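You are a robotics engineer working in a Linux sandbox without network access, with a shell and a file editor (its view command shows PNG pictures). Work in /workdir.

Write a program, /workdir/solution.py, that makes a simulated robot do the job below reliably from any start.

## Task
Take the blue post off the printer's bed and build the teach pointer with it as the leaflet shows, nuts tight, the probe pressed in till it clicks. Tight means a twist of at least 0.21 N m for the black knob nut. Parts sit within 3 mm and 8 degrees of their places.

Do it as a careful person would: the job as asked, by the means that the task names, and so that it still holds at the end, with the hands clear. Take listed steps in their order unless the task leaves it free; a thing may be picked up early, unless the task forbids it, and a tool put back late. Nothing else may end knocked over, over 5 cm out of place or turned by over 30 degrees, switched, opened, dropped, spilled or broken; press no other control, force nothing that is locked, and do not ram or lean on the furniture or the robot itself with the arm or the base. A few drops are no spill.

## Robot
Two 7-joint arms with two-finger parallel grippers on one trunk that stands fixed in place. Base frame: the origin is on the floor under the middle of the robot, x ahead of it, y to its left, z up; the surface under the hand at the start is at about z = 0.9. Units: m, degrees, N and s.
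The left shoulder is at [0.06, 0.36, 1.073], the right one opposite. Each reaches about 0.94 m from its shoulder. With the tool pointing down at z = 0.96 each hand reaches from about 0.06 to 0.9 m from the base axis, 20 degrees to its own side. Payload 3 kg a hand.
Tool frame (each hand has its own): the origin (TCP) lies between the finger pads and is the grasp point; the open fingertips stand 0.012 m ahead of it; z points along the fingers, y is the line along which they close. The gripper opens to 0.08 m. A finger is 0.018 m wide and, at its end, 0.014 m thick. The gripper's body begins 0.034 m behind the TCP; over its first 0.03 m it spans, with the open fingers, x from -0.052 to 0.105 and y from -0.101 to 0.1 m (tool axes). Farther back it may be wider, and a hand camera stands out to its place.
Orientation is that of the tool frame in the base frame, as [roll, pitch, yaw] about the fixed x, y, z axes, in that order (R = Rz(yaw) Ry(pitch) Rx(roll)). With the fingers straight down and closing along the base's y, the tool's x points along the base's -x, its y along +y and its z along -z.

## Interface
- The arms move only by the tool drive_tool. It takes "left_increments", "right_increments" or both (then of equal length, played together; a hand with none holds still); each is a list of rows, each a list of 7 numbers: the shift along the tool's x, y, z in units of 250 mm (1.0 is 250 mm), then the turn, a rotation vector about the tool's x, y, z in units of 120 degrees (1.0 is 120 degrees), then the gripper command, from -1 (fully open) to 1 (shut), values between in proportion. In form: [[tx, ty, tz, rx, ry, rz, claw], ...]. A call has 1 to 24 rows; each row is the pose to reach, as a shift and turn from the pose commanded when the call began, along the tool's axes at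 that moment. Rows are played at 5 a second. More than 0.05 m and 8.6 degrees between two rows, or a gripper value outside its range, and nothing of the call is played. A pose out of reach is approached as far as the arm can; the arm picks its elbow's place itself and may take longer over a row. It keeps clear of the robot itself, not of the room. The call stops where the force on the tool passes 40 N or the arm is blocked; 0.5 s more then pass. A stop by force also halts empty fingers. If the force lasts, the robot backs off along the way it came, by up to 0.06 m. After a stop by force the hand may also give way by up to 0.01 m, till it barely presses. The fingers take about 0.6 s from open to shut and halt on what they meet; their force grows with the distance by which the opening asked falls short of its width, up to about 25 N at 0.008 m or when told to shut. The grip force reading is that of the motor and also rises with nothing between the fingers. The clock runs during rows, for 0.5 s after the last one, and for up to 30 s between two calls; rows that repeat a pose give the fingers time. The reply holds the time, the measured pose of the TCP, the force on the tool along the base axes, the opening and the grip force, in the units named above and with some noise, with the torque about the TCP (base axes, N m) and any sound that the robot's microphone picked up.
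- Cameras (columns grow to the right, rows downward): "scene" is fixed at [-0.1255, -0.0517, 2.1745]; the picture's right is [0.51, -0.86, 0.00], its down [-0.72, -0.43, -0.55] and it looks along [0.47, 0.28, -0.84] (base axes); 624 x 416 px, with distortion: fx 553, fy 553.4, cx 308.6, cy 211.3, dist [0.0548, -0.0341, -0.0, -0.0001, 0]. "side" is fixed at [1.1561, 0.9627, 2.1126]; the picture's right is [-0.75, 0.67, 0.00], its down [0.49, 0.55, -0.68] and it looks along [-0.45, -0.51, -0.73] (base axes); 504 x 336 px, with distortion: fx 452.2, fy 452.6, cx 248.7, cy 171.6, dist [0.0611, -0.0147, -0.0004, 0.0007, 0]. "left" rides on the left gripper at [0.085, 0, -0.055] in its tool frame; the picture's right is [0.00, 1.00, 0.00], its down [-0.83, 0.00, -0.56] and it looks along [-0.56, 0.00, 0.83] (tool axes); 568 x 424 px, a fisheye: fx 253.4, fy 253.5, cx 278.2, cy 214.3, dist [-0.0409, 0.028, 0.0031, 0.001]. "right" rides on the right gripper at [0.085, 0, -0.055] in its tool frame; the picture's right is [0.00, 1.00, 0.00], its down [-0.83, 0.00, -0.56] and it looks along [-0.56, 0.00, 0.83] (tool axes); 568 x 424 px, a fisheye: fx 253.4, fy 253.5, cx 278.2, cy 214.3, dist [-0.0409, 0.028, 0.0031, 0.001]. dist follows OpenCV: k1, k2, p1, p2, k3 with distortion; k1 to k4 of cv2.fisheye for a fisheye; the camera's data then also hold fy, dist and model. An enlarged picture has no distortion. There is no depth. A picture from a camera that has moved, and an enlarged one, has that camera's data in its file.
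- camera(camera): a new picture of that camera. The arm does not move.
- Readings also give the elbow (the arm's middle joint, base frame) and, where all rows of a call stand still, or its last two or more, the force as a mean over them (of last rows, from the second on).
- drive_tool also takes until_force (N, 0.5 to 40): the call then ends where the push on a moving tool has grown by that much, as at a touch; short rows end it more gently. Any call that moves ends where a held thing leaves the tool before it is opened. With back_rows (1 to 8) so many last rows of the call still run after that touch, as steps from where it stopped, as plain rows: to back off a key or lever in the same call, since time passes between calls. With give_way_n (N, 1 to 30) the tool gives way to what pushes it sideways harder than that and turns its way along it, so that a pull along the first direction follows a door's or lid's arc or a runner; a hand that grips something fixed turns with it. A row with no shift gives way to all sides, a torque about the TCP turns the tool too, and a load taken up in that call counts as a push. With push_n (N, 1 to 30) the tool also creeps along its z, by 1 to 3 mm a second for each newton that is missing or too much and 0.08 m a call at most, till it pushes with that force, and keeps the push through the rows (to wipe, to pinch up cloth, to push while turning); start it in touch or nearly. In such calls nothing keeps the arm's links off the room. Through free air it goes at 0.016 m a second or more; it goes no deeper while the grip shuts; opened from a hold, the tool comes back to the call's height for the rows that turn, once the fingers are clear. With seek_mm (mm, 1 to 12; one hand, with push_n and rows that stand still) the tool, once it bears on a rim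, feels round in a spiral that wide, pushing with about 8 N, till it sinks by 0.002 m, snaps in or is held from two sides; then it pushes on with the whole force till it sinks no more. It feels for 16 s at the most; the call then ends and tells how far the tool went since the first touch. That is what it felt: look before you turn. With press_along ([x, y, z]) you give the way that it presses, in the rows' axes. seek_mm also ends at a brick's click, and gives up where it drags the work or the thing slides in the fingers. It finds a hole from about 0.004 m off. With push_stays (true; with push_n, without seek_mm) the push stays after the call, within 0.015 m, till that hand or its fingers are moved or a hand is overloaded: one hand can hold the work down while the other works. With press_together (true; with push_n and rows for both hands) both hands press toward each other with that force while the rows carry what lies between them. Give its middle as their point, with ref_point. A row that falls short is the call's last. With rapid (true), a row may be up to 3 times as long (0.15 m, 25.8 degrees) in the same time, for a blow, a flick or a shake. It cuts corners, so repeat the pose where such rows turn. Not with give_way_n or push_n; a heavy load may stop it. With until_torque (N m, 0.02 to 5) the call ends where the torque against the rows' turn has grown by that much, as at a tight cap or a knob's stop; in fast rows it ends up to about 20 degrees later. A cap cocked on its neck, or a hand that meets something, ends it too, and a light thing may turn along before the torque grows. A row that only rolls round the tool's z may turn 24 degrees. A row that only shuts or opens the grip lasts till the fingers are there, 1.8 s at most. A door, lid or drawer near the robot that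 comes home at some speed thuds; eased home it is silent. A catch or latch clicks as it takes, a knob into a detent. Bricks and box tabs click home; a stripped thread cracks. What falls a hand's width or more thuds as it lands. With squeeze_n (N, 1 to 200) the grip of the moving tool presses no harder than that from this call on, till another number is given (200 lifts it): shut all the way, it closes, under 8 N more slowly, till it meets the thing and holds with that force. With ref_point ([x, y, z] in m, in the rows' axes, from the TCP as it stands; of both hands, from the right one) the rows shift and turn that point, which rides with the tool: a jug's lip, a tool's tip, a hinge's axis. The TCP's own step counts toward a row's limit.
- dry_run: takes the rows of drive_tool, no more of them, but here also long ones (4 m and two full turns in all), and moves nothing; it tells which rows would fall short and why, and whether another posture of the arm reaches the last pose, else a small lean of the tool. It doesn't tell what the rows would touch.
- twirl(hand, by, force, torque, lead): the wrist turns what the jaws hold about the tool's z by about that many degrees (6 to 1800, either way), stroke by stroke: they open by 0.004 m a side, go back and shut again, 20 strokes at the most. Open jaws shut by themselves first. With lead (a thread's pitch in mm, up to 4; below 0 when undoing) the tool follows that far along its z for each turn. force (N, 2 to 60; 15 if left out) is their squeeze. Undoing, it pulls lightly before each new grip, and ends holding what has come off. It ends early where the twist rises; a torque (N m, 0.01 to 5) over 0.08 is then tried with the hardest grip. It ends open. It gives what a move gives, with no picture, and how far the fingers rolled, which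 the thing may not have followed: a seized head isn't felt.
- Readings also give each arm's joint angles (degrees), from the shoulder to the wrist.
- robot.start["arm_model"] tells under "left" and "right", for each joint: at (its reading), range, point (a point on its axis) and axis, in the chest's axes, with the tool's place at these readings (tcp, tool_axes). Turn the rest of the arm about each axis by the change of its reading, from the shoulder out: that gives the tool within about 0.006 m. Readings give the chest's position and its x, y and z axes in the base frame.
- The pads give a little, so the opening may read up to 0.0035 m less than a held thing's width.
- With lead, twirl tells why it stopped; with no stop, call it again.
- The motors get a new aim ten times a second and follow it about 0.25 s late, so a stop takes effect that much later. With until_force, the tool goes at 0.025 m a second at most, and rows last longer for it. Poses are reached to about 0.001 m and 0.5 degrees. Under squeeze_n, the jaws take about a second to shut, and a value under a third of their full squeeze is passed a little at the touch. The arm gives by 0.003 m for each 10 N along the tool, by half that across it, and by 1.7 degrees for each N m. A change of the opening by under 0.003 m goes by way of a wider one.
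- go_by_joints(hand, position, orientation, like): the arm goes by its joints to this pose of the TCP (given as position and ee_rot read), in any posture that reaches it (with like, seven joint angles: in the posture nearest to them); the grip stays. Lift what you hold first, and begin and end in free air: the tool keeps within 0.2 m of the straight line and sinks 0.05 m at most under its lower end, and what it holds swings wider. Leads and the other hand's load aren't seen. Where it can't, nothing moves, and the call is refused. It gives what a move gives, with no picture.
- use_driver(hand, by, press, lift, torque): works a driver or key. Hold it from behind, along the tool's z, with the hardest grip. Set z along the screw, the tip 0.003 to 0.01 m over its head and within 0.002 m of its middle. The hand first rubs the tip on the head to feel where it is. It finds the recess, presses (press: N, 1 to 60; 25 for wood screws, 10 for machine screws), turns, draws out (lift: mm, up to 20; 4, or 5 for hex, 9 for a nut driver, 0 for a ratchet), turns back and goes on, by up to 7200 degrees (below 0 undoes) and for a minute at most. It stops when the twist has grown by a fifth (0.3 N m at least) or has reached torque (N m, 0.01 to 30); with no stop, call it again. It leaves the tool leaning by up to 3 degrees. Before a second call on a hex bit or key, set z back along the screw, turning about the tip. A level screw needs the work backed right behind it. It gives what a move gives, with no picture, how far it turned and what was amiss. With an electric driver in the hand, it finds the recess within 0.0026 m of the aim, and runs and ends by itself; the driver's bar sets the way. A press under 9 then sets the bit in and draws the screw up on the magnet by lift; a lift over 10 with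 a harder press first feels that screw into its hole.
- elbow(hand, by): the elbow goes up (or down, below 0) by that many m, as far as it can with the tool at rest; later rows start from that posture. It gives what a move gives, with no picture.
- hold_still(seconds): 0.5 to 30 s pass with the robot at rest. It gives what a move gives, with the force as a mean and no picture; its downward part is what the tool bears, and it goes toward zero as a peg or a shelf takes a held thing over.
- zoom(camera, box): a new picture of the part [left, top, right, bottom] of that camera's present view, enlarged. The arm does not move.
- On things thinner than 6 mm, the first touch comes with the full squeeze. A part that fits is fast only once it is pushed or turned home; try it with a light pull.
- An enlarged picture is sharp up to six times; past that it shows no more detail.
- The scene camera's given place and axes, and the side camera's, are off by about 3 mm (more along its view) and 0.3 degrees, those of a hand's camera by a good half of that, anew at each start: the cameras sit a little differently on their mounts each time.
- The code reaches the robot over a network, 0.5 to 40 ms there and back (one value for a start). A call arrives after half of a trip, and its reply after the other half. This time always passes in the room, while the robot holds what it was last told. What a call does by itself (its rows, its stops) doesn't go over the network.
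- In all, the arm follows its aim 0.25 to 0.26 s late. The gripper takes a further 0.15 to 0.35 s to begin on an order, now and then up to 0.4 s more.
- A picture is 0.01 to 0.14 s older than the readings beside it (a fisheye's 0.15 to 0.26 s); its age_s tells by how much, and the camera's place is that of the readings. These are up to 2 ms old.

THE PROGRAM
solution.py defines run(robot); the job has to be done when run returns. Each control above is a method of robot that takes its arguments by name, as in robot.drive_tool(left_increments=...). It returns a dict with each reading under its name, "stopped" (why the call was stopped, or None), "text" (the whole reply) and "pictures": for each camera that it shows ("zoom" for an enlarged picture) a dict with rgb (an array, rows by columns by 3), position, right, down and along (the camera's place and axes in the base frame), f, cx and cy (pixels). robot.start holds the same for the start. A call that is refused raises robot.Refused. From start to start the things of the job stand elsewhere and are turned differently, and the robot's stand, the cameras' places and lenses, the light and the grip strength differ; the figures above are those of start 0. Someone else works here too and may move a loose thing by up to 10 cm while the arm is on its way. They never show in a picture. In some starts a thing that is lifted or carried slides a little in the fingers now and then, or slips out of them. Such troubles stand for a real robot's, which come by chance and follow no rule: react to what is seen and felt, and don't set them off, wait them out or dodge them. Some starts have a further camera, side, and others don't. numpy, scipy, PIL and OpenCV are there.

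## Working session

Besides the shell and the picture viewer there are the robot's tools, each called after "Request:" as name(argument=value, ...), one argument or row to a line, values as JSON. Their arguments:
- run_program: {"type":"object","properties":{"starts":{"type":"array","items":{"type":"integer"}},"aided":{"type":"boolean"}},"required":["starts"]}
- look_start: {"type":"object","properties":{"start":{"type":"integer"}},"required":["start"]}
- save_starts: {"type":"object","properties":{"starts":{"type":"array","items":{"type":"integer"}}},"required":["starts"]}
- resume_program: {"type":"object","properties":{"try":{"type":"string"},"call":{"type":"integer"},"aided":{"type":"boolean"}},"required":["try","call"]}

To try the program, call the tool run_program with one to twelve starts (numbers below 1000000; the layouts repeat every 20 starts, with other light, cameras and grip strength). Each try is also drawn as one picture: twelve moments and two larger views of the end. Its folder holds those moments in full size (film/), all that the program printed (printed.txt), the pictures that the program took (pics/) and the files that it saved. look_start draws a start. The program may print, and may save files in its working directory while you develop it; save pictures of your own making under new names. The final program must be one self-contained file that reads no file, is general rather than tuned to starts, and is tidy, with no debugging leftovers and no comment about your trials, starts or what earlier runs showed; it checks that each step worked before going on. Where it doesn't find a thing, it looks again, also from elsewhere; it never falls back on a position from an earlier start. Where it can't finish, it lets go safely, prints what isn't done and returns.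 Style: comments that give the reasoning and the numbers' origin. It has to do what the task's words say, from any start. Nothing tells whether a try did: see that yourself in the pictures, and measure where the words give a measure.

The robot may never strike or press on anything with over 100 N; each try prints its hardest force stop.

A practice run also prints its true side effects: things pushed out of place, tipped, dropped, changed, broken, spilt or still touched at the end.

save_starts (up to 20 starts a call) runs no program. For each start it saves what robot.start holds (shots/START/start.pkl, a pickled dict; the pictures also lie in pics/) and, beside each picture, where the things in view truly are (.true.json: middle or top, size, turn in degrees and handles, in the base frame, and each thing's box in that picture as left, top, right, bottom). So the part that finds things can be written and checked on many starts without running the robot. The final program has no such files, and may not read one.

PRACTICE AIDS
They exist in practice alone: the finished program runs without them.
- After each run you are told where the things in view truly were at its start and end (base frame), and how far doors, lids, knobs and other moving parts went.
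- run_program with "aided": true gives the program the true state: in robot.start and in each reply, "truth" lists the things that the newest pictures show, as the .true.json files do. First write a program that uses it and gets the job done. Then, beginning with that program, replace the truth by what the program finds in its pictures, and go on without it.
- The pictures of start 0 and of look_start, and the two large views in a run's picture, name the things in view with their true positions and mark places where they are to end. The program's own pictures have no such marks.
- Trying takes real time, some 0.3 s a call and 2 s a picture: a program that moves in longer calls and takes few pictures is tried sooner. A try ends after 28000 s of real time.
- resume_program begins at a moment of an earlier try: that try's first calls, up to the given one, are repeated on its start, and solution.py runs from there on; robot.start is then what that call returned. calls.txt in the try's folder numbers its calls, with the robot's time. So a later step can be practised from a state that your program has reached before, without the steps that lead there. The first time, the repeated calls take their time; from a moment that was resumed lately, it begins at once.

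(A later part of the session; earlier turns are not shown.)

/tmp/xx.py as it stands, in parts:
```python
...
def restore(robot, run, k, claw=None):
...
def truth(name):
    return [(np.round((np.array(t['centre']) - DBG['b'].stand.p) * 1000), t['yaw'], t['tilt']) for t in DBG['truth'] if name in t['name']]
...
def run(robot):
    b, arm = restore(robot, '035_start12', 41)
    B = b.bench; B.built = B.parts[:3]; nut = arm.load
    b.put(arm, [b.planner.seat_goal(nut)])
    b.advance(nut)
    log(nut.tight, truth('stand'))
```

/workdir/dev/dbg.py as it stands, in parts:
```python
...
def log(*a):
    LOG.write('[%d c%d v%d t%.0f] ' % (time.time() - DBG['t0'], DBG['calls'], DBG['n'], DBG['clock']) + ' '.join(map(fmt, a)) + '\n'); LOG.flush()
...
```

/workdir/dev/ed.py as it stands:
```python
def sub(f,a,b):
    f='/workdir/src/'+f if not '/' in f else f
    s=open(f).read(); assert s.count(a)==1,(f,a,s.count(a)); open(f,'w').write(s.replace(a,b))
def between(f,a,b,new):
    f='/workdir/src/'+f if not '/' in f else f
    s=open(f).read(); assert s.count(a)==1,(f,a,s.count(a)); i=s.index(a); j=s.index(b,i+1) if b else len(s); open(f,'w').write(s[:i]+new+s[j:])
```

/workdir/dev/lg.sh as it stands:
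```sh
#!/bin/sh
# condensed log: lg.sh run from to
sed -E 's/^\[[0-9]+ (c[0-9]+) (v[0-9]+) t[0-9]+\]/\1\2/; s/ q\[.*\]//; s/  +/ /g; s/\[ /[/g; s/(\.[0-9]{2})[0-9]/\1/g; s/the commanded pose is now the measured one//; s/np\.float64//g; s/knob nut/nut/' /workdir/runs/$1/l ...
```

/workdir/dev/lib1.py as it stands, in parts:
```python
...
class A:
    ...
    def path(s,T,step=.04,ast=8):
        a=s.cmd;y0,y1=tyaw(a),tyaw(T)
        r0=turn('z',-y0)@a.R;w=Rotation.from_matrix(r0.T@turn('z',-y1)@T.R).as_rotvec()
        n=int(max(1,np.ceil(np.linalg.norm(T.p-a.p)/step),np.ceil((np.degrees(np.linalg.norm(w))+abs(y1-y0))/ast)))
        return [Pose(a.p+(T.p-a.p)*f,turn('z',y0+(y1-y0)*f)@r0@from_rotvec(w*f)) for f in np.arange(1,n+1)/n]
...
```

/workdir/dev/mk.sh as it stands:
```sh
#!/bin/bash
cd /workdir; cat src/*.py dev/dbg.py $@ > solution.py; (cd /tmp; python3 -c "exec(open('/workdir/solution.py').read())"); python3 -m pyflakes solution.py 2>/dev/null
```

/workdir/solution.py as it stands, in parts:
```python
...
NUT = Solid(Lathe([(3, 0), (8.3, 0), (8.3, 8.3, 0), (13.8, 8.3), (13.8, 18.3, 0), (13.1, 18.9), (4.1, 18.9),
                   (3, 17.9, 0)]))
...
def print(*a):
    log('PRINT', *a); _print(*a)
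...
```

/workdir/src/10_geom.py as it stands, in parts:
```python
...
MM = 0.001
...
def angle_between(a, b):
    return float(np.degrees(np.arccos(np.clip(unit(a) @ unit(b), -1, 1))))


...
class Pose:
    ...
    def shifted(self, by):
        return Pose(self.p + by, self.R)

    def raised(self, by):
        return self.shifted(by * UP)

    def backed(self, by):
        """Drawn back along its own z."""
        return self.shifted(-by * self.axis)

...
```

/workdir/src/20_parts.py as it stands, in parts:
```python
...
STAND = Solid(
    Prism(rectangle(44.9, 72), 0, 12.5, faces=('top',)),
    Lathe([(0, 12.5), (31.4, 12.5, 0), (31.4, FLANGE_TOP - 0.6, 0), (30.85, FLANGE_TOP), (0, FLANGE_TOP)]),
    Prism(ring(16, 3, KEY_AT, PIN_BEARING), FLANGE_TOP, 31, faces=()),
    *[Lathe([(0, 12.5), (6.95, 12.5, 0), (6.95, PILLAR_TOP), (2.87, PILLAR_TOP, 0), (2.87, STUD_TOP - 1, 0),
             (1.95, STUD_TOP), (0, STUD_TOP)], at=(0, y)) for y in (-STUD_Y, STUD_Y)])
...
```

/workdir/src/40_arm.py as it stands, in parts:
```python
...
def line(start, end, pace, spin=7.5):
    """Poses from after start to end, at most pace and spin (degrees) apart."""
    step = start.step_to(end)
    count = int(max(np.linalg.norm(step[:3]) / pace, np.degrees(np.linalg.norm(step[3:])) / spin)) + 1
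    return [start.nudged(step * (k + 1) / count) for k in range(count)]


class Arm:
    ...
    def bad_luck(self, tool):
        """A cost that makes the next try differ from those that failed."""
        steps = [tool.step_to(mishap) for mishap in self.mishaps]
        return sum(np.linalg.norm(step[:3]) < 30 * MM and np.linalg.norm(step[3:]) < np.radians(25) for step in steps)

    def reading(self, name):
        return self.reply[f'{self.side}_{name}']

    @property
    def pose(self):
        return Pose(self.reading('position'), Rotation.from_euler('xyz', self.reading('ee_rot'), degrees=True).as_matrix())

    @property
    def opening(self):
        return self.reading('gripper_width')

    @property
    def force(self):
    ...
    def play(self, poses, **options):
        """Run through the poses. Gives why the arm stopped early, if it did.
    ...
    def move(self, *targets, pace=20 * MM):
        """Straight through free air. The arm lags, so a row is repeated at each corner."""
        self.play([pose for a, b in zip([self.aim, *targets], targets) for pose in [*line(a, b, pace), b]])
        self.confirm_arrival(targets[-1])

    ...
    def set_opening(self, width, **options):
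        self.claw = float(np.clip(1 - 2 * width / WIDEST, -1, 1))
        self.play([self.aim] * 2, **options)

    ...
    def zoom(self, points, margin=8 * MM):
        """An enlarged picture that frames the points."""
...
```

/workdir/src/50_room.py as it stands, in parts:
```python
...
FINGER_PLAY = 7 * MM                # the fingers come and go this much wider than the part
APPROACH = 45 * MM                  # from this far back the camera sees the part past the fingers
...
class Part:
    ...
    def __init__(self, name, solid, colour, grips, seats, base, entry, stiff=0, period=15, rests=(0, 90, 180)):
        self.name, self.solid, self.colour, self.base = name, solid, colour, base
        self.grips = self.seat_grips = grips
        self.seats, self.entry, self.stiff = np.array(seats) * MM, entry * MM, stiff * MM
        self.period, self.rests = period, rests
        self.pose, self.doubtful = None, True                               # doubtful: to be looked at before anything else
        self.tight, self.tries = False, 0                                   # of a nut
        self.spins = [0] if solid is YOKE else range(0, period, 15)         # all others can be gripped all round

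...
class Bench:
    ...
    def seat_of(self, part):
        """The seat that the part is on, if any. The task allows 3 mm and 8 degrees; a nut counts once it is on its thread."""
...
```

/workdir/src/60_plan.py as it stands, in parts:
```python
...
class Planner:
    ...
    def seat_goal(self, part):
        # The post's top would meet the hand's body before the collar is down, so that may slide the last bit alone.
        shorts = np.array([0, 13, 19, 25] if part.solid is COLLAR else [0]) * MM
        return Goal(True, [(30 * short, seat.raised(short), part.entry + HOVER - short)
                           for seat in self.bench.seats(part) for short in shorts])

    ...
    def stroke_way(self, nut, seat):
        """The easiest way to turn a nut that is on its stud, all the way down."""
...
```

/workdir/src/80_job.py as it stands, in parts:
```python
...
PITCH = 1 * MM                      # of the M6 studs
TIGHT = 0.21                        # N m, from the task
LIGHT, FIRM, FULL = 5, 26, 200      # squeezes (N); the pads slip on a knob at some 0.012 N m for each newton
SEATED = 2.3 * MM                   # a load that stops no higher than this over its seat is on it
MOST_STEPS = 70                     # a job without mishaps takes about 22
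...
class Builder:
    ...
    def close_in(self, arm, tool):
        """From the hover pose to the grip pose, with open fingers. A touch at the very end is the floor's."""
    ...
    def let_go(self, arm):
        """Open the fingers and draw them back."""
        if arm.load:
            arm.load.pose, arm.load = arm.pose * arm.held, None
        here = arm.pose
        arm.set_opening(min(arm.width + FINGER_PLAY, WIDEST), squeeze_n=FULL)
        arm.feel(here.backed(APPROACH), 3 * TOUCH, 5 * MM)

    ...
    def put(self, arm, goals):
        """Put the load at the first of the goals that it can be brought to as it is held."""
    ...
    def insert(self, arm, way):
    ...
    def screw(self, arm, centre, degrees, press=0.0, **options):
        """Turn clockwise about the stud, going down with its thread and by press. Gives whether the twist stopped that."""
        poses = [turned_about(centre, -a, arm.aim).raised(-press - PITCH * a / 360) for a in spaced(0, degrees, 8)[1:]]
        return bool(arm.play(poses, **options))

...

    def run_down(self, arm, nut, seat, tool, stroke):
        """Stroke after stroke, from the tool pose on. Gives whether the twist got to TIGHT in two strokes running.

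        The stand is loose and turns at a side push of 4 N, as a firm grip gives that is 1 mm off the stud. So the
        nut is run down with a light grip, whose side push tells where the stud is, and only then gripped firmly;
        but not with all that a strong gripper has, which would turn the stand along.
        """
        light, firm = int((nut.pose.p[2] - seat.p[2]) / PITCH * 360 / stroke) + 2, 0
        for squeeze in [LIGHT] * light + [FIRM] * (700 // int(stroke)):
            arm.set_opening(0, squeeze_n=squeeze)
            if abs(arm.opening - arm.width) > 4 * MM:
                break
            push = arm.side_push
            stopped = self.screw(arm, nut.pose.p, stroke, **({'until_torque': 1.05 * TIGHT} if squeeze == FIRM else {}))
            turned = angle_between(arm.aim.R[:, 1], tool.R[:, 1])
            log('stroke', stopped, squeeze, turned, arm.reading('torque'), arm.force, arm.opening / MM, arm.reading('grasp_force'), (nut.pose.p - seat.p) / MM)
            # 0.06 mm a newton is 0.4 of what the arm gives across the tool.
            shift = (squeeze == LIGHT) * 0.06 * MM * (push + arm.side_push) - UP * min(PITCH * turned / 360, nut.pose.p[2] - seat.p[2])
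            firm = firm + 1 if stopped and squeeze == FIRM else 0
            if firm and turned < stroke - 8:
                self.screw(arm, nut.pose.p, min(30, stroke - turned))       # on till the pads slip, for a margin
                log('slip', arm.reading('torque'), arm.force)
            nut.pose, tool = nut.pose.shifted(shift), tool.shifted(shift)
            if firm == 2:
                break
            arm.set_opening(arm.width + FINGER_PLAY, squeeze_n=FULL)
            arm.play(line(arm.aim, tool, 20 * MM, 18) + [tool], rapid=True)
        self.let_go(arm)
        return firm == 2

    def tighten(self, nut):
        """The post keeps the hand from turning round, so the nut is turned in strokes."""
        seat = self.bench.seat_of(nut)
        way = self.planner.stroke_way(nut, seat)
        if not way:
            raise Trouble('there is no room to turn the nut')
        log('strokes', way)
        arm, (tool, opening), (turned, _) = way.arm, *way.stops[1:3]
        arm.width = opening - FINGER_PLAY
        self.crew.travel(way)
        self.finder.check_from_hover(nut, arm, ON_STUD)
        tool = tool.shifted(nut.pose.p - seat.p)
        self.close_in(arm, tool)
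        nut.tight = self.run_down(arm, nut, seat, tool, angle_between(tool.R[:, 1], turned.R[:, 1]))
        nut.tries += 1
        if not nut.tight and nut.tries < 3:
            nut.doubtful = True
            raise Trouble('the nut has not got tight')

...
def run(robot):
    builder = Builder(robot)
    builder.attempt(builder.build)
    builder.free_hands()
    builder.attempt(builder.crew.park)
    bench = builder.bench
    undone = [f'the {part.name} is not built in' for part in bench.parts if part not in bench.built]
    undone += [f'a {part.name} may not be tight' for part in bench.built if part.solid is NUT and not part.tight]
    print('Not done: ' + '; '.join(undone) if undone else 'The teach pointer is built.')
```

```bash
cd /workdir; sh dev/lg.sh 038_start12 1 999 XXX | cut -c1-135
```

```text
c0v0 put nut True r c1.4 (-3 65 99) yaw120 lean-35
c5v1 in hand nut 0.76 (0.9 58.7 91.7 y59.8 t1.4) [0.14 0.11 -1.77 -1.27 0.53 0. ]
c5v1 seat 0.96 (349.6 29.4 904.0 y0.2 t0.0)
c7v1 lowered nut 6.20 [0.2 0.8 0.5]
c8v1 nut turned [-0.4 0.2 3.6] None
c10v1 pull True [0. -0.1 0. ] [0.1 0.4 -0.1]
c14v2 seated nut 0.89 (-0.1 58.7 83.9 y-40.1 t0.0)
c14v2 strokes r c2.0 (-4 61 98) yaw150 lean-33
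c20v3 hover nut 0.83 (0.7 58.2 83.9 y-40.1 t0.0) [0.98 -0.4 0. ]
c25v3 stroke False 5 100.00 [-0.02, -0.01, -0.03] [-0.3 0. 0.1] 27.20 5.90 [0.98 -0.4 5.93]
c29v3 stroke False 5 100.00 [0.05, 0.08, -0.02] [-2.7 2.6 -0.3] 27.30 5.00 [0.99 -0.36 5.65]
c33v3 stroke False 5 100.00 [0.0, 0.01, -0.05] [-2.7 -0.8 1.8] 27.70 4.00 [0.82 -0.21 5.37]
c37v3 stroke False 5 100.00 [-0.05, 0.03, -0.02] [-1.9 2.2 0.5] 27.40 5.20 [0.83 -0. 5.09]
c41v3 stroke False 5 100.00 [-0.03, 0.01, 0.01] [-3.4 -2.2 1. ] 27.20 5.40 [0.61 -0.04 4.81]
c45v3 stroke False 5 100.00 [0.02, -0.03, 0.0] [0.3 0.2 2.1] 27.50 5.50 [0.56 0. 4.54]
c49v3 stroke False 5 100.00 [-0.05, -0.07, -0.01] [-3.2 0.7 -0.2] 27.50 5.60 [0.68 0.2 4.26]
c53v3 stroke False 5 100.00 [-0.01, -0.03, -0.04] [-2.1 0.1 2.5] 27.80 4.10 [0.56 0.34 3.98]
c57v3 stroke False 5 100.00 [-0.03, -0.03, -0.04] [-2. 0.3 0. ] 27.10 5.90 [0.43 0.31 3.7 ]
c61v3 stroke False 5 100.00 [-0.01, 0.04, -0.03] [-1.3 -3.9 3.6] 27.40 6.10 [0.3 0.29 3.43]
c65v3 stroke False 5 100.00 [0.02, 0.06, -0.07] [-2.8 0.4 2.5] 27.50 5.50 [0.38 0.26 3.15]
c69v3 stroke False 5 100.00 [0.02, 0.03, 0.0] [0.4 0.8 -0.5] 27.70 4.00 [0.25 0.31 2.87]
c73v3 stroke False 5 100.00 [-0.02, -0.01, 0.03] [-2.6 0.8 0.6] 27.20 3.60 [0.17 0.2 2.59]
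c77v3 stroke False 5 100.00 [0.01, -0.03, -0.05] [-3.2 0.5 0.1] 27.30 5.90 [0.05 0.29 2.31]
c81v3 stroke False 5 100.00 [-0.06, -0.02, -0.02] [-4.2 -0.4 0.2] 27.70 5.70 [-0.07 0.41 2.04]
c85v3 stroke False 5 100.00 [0.04, -0.02, 0.02] [-0.8 0.1 -0.8] 27.70 4.60 [-0.1 0.71 1.76]
c89v3 stroke False 5 100.00 [-0.03, 0.04, 0.0] [-3.5 -1.9 3.5] 27.50 5.50 [-0.18 0.65 1.48]
c93v3 stroke False 5 100.00 [0.01, 0.04, -0.04] [-1.4 0.8 -0.3] 27.10 5.90 [-0.17 0.84 1.2 ]
c97v3 stroke False 5 100.00 [0.0, 0.04, 0.03] [-4.2 -3.5 0.7] 27.30 5.20 [-0.24 0.9 0.93]
c101v3 stroke False 5 100.00 [-0.02, 0.03, 0.01] [-3.6 -2.5 1.7] 27.40 5.80 [-0.32 0.89 0.65]
c105v3 stroke False 5 100.00 [-0.04, -0.03, 0.0] [-3.5 -0.1 0.5] 27.40 5.70 [-0.38 0.92 0.37]
c109v3 stroke False 5 100.00 [-0.02, 0.05, -0.04] [-3. -0.9 -0.2] 27.90 3.90 [-0.4 1.2 0.09]
c113v3 stroke False 5 100.00 [0.01, 0.02, 0.06] [-1.9 1.1 -0.3] 27.90 5.90 [-0.41 1.39 0. ]
c117v3 stroke True 26 77.34 [0.1, 0.17, -0.03] [1.5 -1.4 0.4] 27.10 20.70 [-0.58 1.34 0. ]
c118v3 slip [0.04, 0.06, 0.03] [-0.8 -0.3 1.4]
c122v3 stroke True 26 2.04 [-0.1, -0.04, 0.01] [-2.3 0.6 -0.2] 26.70 19.60 [-0.58 1.34 0. ]
c123v3 slip [-0.04, 0.04, 0.15] [-3.4 -2.3 -1.5]
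c133v5 stand 0.54 (-1.7 2.6 0.0 y0.4 t0.0)
c136v6 seated nut 0.76 (-0.4 58.1 78.0 y-40.0 t0.1)
c136v6 True [(array([0., -0., 42.]), -90.0, 0)]
```

```bash
cd /workdir; cat > /tmp/e.py <<'E'
import sys; sys.path.insert(0,'dev')
from ed import *
f='src/80_job.py'
sub(f,"LIGHT, FIRM, FULL = 5, 26, 200 ","LIGHT, FIRM, FULL = 4, 26, 200 ")
between(f,"    def run_down(self","    def tighten(self",'''    def run_down(self, arm, nut, seat, tool, stroke):
        """Stroke after stroke, from the tool pose on. Gives whether the twist got to TIGHT in two strokes running.

        The stand is loose and walks at a side push of 4 N, as a firm grip gives that is 1 mm off the stud. So the
        nut is run down with a light grip and only then gripped firmly; but not with all that a strong gripper
        has, which would turn the stand along.
        """
        light, firm = int((nut.pose.p[2] - seat.p[2]) / PITCH * 360 / stroke) + 2, 0
        for squeeze in [LIGHT * nut.tries] * light + [FIRM] * int(700 / stroke):
            arm.set_opening(0, squeeze_n=squeeze)
            if abs(arm.opening - arm.width) > 4 * MM:
                break
            stopped = self.screw(arm, nut.pose.p, stroke, until_torque=1.05 * TIGHT)
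            turned = angle_between(arm.aim.R[:, 1], tool.R[:, 1])
            log('stroke', stopped, squeeze, turned, arm.reading('torque'), arm.force, arm.opening / MM, arm.reading('grasp_force'))
            firm = firm + 1 if stopped and squeeze == FIRM else 0
            if firm and turned < stroke - 8:
                # On till the pads have slipped over one of the knob's twelve lobes, which is the most they can give.
                self.screw(arm, nut.pose.p, min(30, stroke - turned))
                log('slip', arm.reading('torque'), arm.force)
            sunk = min(PITCH * turned / 360, nut.pose.p[2] - seat.p[2])
            nut.pose, tool = nut.pose.raised(-sunk), tool.raised(-sunk)
            if firm == 2:
                break
            arm.set_opening(arm.width + FINGER_PLAY, squeeze_n=FULL)
            arm.play(line(arm.aim, tool, 20 * MM, 18) + [tool], rapid=True)
        self.let_go(arm)
        return firm == 2

''')
sub(f,'''        nut.tight = self.run_down(arm, nut, seat, tool, angle_between(tool.R[:, 1], turned.R[:, 1]))
        nut.tries += 1
        if not nut.tight and nut.tries < 3:''','''        nut.tries += 1
        nut.tight = self.run_down(arm, nut, seat, tool, angle_between(tool.R[:, 1], turned.R[:, 1]))
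        if not nut.tight and nut.tries < 4:''')
between('src/40_arm.py','''    @property
    def side_push''','''    @property
    def joints''','')
E
python /tmp/e.py; cat > /tmp/x.py <<'E'
@guarded
def run(robot):
    b, arm = restore(robot, '035_start12', 41)
    B = b.bench; B.built = B.parts[:3]; nut = arm.load
    b.put(arm, [b.planner.seat_goal(nut)])
    b.tighten(nut)
    def yaw():
        arm.zoom(B.stand(STAND.corners)); return [t[1] for t in truth('nut')], truth('stand')
    log(nut.tight, yaw())
    seat = B.seat_of(nut); way = b.planner.stroke_way(nut, seat)
    tool = way.stops[1][0].shifted(nut.pose.p - seat.p)
    arm.move(tool.backed(APPROACH)); b.close_in(arm, tool)
    arm.set_opening(0, squeeze_n=FIRM); log('shut', arm.reading('torque'))
    T = []
    for k in range(16):
        b.screw(arm, nut.pose.p, 3); T.append(arm.reading('torque')[2])
    log('cw', T, yaw())
    T = []
    for k in range(24):
        b.screw(arm, nut.pose.p, -1 if k < 8 else -3); T.append(arm.reading('torque')[2])
        if k % 4 == 3: log('ccw', T, yaw()); T = []
E
cat dev/res.py /tmp/x.py > /tmp/xx.py; sh dev/mk.sh /tmp/xx.py
```

```text
(no output)
```

Request:
resume_program(
  try="035_start12",
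  call=199,
  aided=true,
)

```text
start 12: the program ran to its end; ended at 667 s after 191 calls; force stops 0; side effects: tp nut0 is still touched; picture: runs/039_start12/film.png
truly, at the start (base frame, m): blue printed part middle [0.688, 0.087, 1.058], turned -76.0 degrees; pin adapter middle [0.28, 0.229, 0.915], turned 92.0 degrees; clamp yoke middle [0.385, 0.19, 0.919], turned -90.0 degrees; grip collar middle [0.299, -0.316, 0.926], turned -152.0 degrees; nose cap middle [0.295, 0.14, 0.923], turned -90.0 degrees; tip guard middle [0.422, -0.213, 0.927], turned -116.0 degrees; black knob nut middle [0.426, 0.064, 0.913], turned -11.0 degrees; black knob nut middle [0.222, -0.087, 0.911], turned 111.0 degrees; steel probe middle [0.38, -0.175, 0.93], turned -90.0 degrees; print key middle [0.604, -0.207, 1.061], slid to -0.0 (shut 0.0, open 0.003); stop key middle [0.604, -0.243, 1.061], slid to -0.0 (shut 0.0, open 0.003); heat key middle [0.604, -0.207, 1.03], slid to -0.0 (shut 0.0, open 0.003); feed key middle [0.604, -0.243, 1.03], slid to -0.0 (shut 0.0, open 0.003); bed key middle [0.604, -0.207, 0.999], slid to -0.0 (shut 0.0, open 0.003); home key middle [0.604, -0.243, 0.999], slid to -0.0 (shut 0.0, open 0.003); head cable chain middle [0.71, 0.109, 1.22], slid to 0.0 (shut 0.0, open 0.055)
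truly, at the end (base frame, m): blue printed part middle [0.349, 0.028, 1.011], turned 148.0 degrees; pin adapter middle [0.349, 0.028, 0.941], turned -92.0 degrees; clamp yoke middle [0.349, 0.029, 0.977], turned 88.0 degrees; grip collar middle [0.299, -0.316, 0.926], turned -152.0 degrees; nose cap middle [0.295, 0.139, 0.923], turned -90.0 degrees; tip guard middle [0.422, -0.214, 0.927], turned -116.0 degrees; black knob nut middle [0.351, 0.086, 0.992], turned 52.0 degrees; black knob nut middle [0.222, -0.087, 0.911], turned 111.0 degrees; steel probe middle [0.38, -0.176, 0.93], turned -90.0 degrees; flange stand middle [0.349, 0.028, 0.946], turned -92.0 degrees; pointer kit tray middle [0.34, 0.029, 0.907], turned -90.0 degrees; hex key middle [0.5, 0.14, 0.902], turned -78.0 degrees; pliers middle [0.523, -0.09, 0.908], turned 82.0 degrees; printed test cube middle [0.535, 0.31, 0.91], turned 21.0 degrees; pointer leaflet middle [0.347, 0.576, 1.033], turned -90.0 degrees; print bed middle [0.695, 0.035, 0.98], slid to 0.17 (shut 0.0, open 0.17)
truly, parts that move: print key slides from 0 (shut) to 3 (open) mm: -0 at the start, -0 to -0 on the way, -0 at the end; stop key slides from 0 (shut) to 3 (open) mm: -0 at the start, -0 to -0 on the way, -0 at the end; heat key slides from 0 (shut) to 3 (open) mm: -0 at the start, -0 to -0 on the way, -0 at the end; feed key slides from 0 (shut) to 3 (open) mm: -0 at the start, -0 to -0 on the way, -0 at the end; bed key slides from 0 (shut) to 3 (open) mm: -0 at the start, -0 to -0 on the way, -0 at the end; home key slides from 0 (shut) to 3 (open) mm: -0 at the start, -0 to -0 on the way, -0 at the end; head cable chain slides from 0 (shut) to 55 (open) mm: 0 at the start, 0 to 0 on the way, 0 at the end; print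 bed slides from 0 (shut) to 170 (open) mm: 170 at the start, 170 to 170 on the way, 170 at the end
```

```bash
cd /workdir; sh dev/lg.sh 039_start12 1 999 XXX | awk '/stroke False/{n++; if(n%4!=1) next} {print}' | cut -c1-200; grep " cw " runs/039_start12/log.txt
```

```text
c0v0 put nut True r c1.4 (-3 65 99) yaw120 lean-35
c5v1 in hand nut 0.77 (1.3 59.1 91.5 y59.8 t1.3) [0.25 0.17 -1.94 -1.27 0.35 0.01]
c5v1 seat 0.98 (349.7 29.7 904.0 y0.2 t0.0)
c7v1 lowered nut 6.02 [0.4 -0.4 -1.2]
c8v1 nut turned [-2.7 -3.3 3.7] None
c10v1 pull True [0.1 0. 0. ] [-0.2 0.2 0.6]
c14v2 seated nut 0.81 (-0.2 58.6 84.1 y-40.0 t0.0)
c14v2 strokes r c2.0 (-4 61 98) yaw150 lean-33
c20v3 hover nut 0.86 (0.7 58.1 84.1 y-40.0 t0.0) [0.95 -0.57 0. ]
c25v3 stroke False 4 100.00 [0.02, 0.0, 0.0] [0.1 0. 0.3] 27.60 3.10
c41v3 stroke False 4 100.00 [0.0, -0.01, -0.03] [-3.1 -1.3 1.6] 27.30 5.00
c57v3 stroke False 4 100.00 [0.02, -0.01, -0.05] [-2.7 2. -1. ] 27.60 4.20
c73v3 stroke False 4 100.00 [0.03, 0.01, 0.0] [-2.9 0. -0.1] 27.70 4.60
c89v3 stroke False 4 100.00 [0.05, 0.05, -0.02] [-5.3 1.3 2.5] 27.30 3.70
c105v3 stroke False 4 100.00 [0.0, -0.03, 0.04] [-3.9 0.9 -0.6] 27.40 4.40
c121v3 stroke True 26 55.19 [0.05, 0.1, 0.09] [1.7 1.6 0.1] 26.90 20.00
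c122v3 slip [-0.08, 0.04, 0.25] [0.2 -0.5 3.2]
c126v3 stroke False 26 100.00 [-0.03, -0.04, 0.12] [-3.1 1.8 -0.2] 27.30 19.80
c130v3 stroke True 26 33.39 [-0.08, 0.19, 0.05] [-0.4 4. -0.7] 27.10 20.10
c131v3 slip [0.02, 0.05, 0.29] [3.1 1.4 1.5]
c135v3 stroke True 26 87.03 [-0.1, 0.01, 0.09] [1.8 -0.3 0. ] 26.90 20.10
c136v3 slip [0.02, 0.03, 0.15] [3. -0.6 0. ]
c139v4 True ([13.0, 111.0], [(array([0., -1., 42.]), -93.0, 0)])
c144v4 shut [0.15, -0.03, 0.07]
c161v5 cw [0.11, 0.19, 0.29, 0.33, 0.28, 0.3, 0.24, 0.28, 0.19, 0.18, 0.15, 0.25, 0.33, 0.2, 0.19, 0.19] ([11.0, 111.0], [(array([0., -2., 42.]), -93.
c166v6 ccw [0.06, 0.01, 0.01, -0.08] ([12.0, 111.0], [(array([-1., -2., 42.]), -92.0, 0)])
c171v7 ccw [-0.1, -0.11, -0.09, -0.09] ([13.0, 111.0], [(array([-1., -2., 42.]), -92.0, 0)])
c176v8 ccw [-0.16, -0.23, -0.27, -0.35] ([16.0, 111.0], [(array([-1., -2., 42.]), -92.0, 0)])
c181v9 ccw [-0.19, -0.17, -0.11, -0.18] ([28.0, 111.0], [(array([-1., -2., 42.]), -92.0, 0)])
c186v10 ccw [-0.18, -0.07, 0.02, -0.06] ([40.0, 111.0], [(array([-1., -2., 42.]), -92.0, 0)])
c191v11 ccw [-0.03, -0.11, -0.07, -0.02] ([52.0, 111.0], [(array([-1., -2., 42.]), -92.0, 0)])
[618 c161 v5 t649] cw [0.11, 0.19, 0.29, 0.33, 0.28, 0.3, 0.24, 0.28, 0.19, 0.18, 0.15, 0.25, 0.33, 0.2, 0.19, 0.19] ([11.0, 111.0], [(array([ 0., -2., 42.]), -93.0, 0)])
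```

```bash
cd /workdir; cat > /tmp/e.py <<'E'
import sys; sys.path.insert(0,'dev')
from ed import *
f='src/80_job.py'
sub(f,"LIGHT, FIRM, FULL = 4, 26, 200 ","LIGHT, FIRM, FULL = 4, 24, 200 ")
sub(f,"TIGHT = 0.21                        # N m, from the task\n","TIGHT = 0.21                        # N m, from the task\nSURELY_TIGHT = TIGHT + 0.04         # a torque reading is off by 0.03 N m, the mean of three by 0.02\n")
between(f,"    def run_down(self","    def tighten(self",'''    def turn_home(self, arm, centre, stroke):
        """One stroke, in small steps from where the twist begins to rise. Gives the highest twist over three steps."""
        start, twists, step = arm.aim, [0, 0, 0], 3
        self.screw(arm, centre, stroke, until_torque=TIGHT / 2)
        for _ in range(int((stroke - angle_between(arm.aim.R[:, 1], start.R[:, 1])) / step)):
            self.screw(arm, centre, step)
            twists.append(arm.reading('torque')[2] + np.cross(arm.pose.p - centre, arm.force)[2])
            if np.mean(twists[-3:]) > SURELY_TIGHT:
                break
        log('home', np.array(twists[3:]), arm.force, arm.reading('grasp_force'))
        return np.convolve(twists, np.ones(3) / 3, 'valid').max()

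    def run_down(self, arm, nut, seat, tool, stroke):
        """Stroke after stroke, from the tool pose on. Gives the highest twist.

        The stand is loose and walks at a side push of 4 N, as a firm grip gives that is 1 mm off the stud. So the
        nut is run down with a light grip and only then gripped firmly; but not with all that a strong gripper
        has, which would turn the stand along.
        """
        light, twists = int((nut.pose.p[2] - seat.p[2]) / PITCH * 360 / stroke) + 2, [0]
        for squeeze in [LIGHT * nut.tries] * light + [FIRM] * int(700 / stroke):
            arm.set_opening(0, squeeze_n=squeeze)
            if abs(arm.opening - arm.width) > 4 * MM:
                break
            if squeeze == FIRM:
                twists.append(self.turn_home(arm, nut.pose.p, stroke))
            else:
                self.screw(arm, nut.pose.p, stroke, until_torque=TIGHT)
                log('stroke False', arm.reply['stopped'], arm.reading('torque'), arm.force, arm.opening / MM, arm.reading('grasp_force'))
            # Three strokes with slipping pads have given all that the fingers can give.
            if twists[-1] > SURELY_TIGHT or sum(twist > 0.7 * TIGHT for twist in twists) == 3:
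                break
            sunk = min(PITCH * stroke / 360, nut.pose.p[2] - seat.p[2])
            nut.pose, tool = nut.pose.raised(-sunk), tool.raised(-sunk)
            arm.set_opening(arm.width + FINGER_PLAY, squeeze_n=FULL)
            arm.play(line(arm.aim, tool, 20 * MM, 18) + [tool], rapid=True)
        self.let_go(arm)
        return max(twists)

''')
sub(f,'''        nut.tight = self.run_down(arm, nut, seat, tool, angle_between(tool.R[:, 1], turned.R[:, 1]))
        if not nut.tight and nut.tries < 4:''','''        nut.twist = self.run_down(arm, nut, seat, tool, angle_between(tool.R[:, 1], turned.R[:, 1]))
        print(f'A nut is tightened to {nut.twist:.2f} N m.')
        if nut.twist < TIGHT and nut.tries < 3:''')
sub(f,"if part.solid is NUT and not part.tight]","if part.solid is NUT and part.twist < TIGHT]")
sub('src/50_room.py',"self.tight, self.tries = False, 0   ","self.twist, self.tries = 0.0, 0     ")
E
python /tmp/e.py; cp -r src old/src5; sh dev/mk.sh; python -c "import ast;ast.parse(open('solution.py').read())"; grep -n "def spaced" -A2 solution.py
```

```text
131:def spaced(first, last, spacing):
132-    return np.linspace(first, last, int(abs(last - first) / spacing) + 2)
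133-
```

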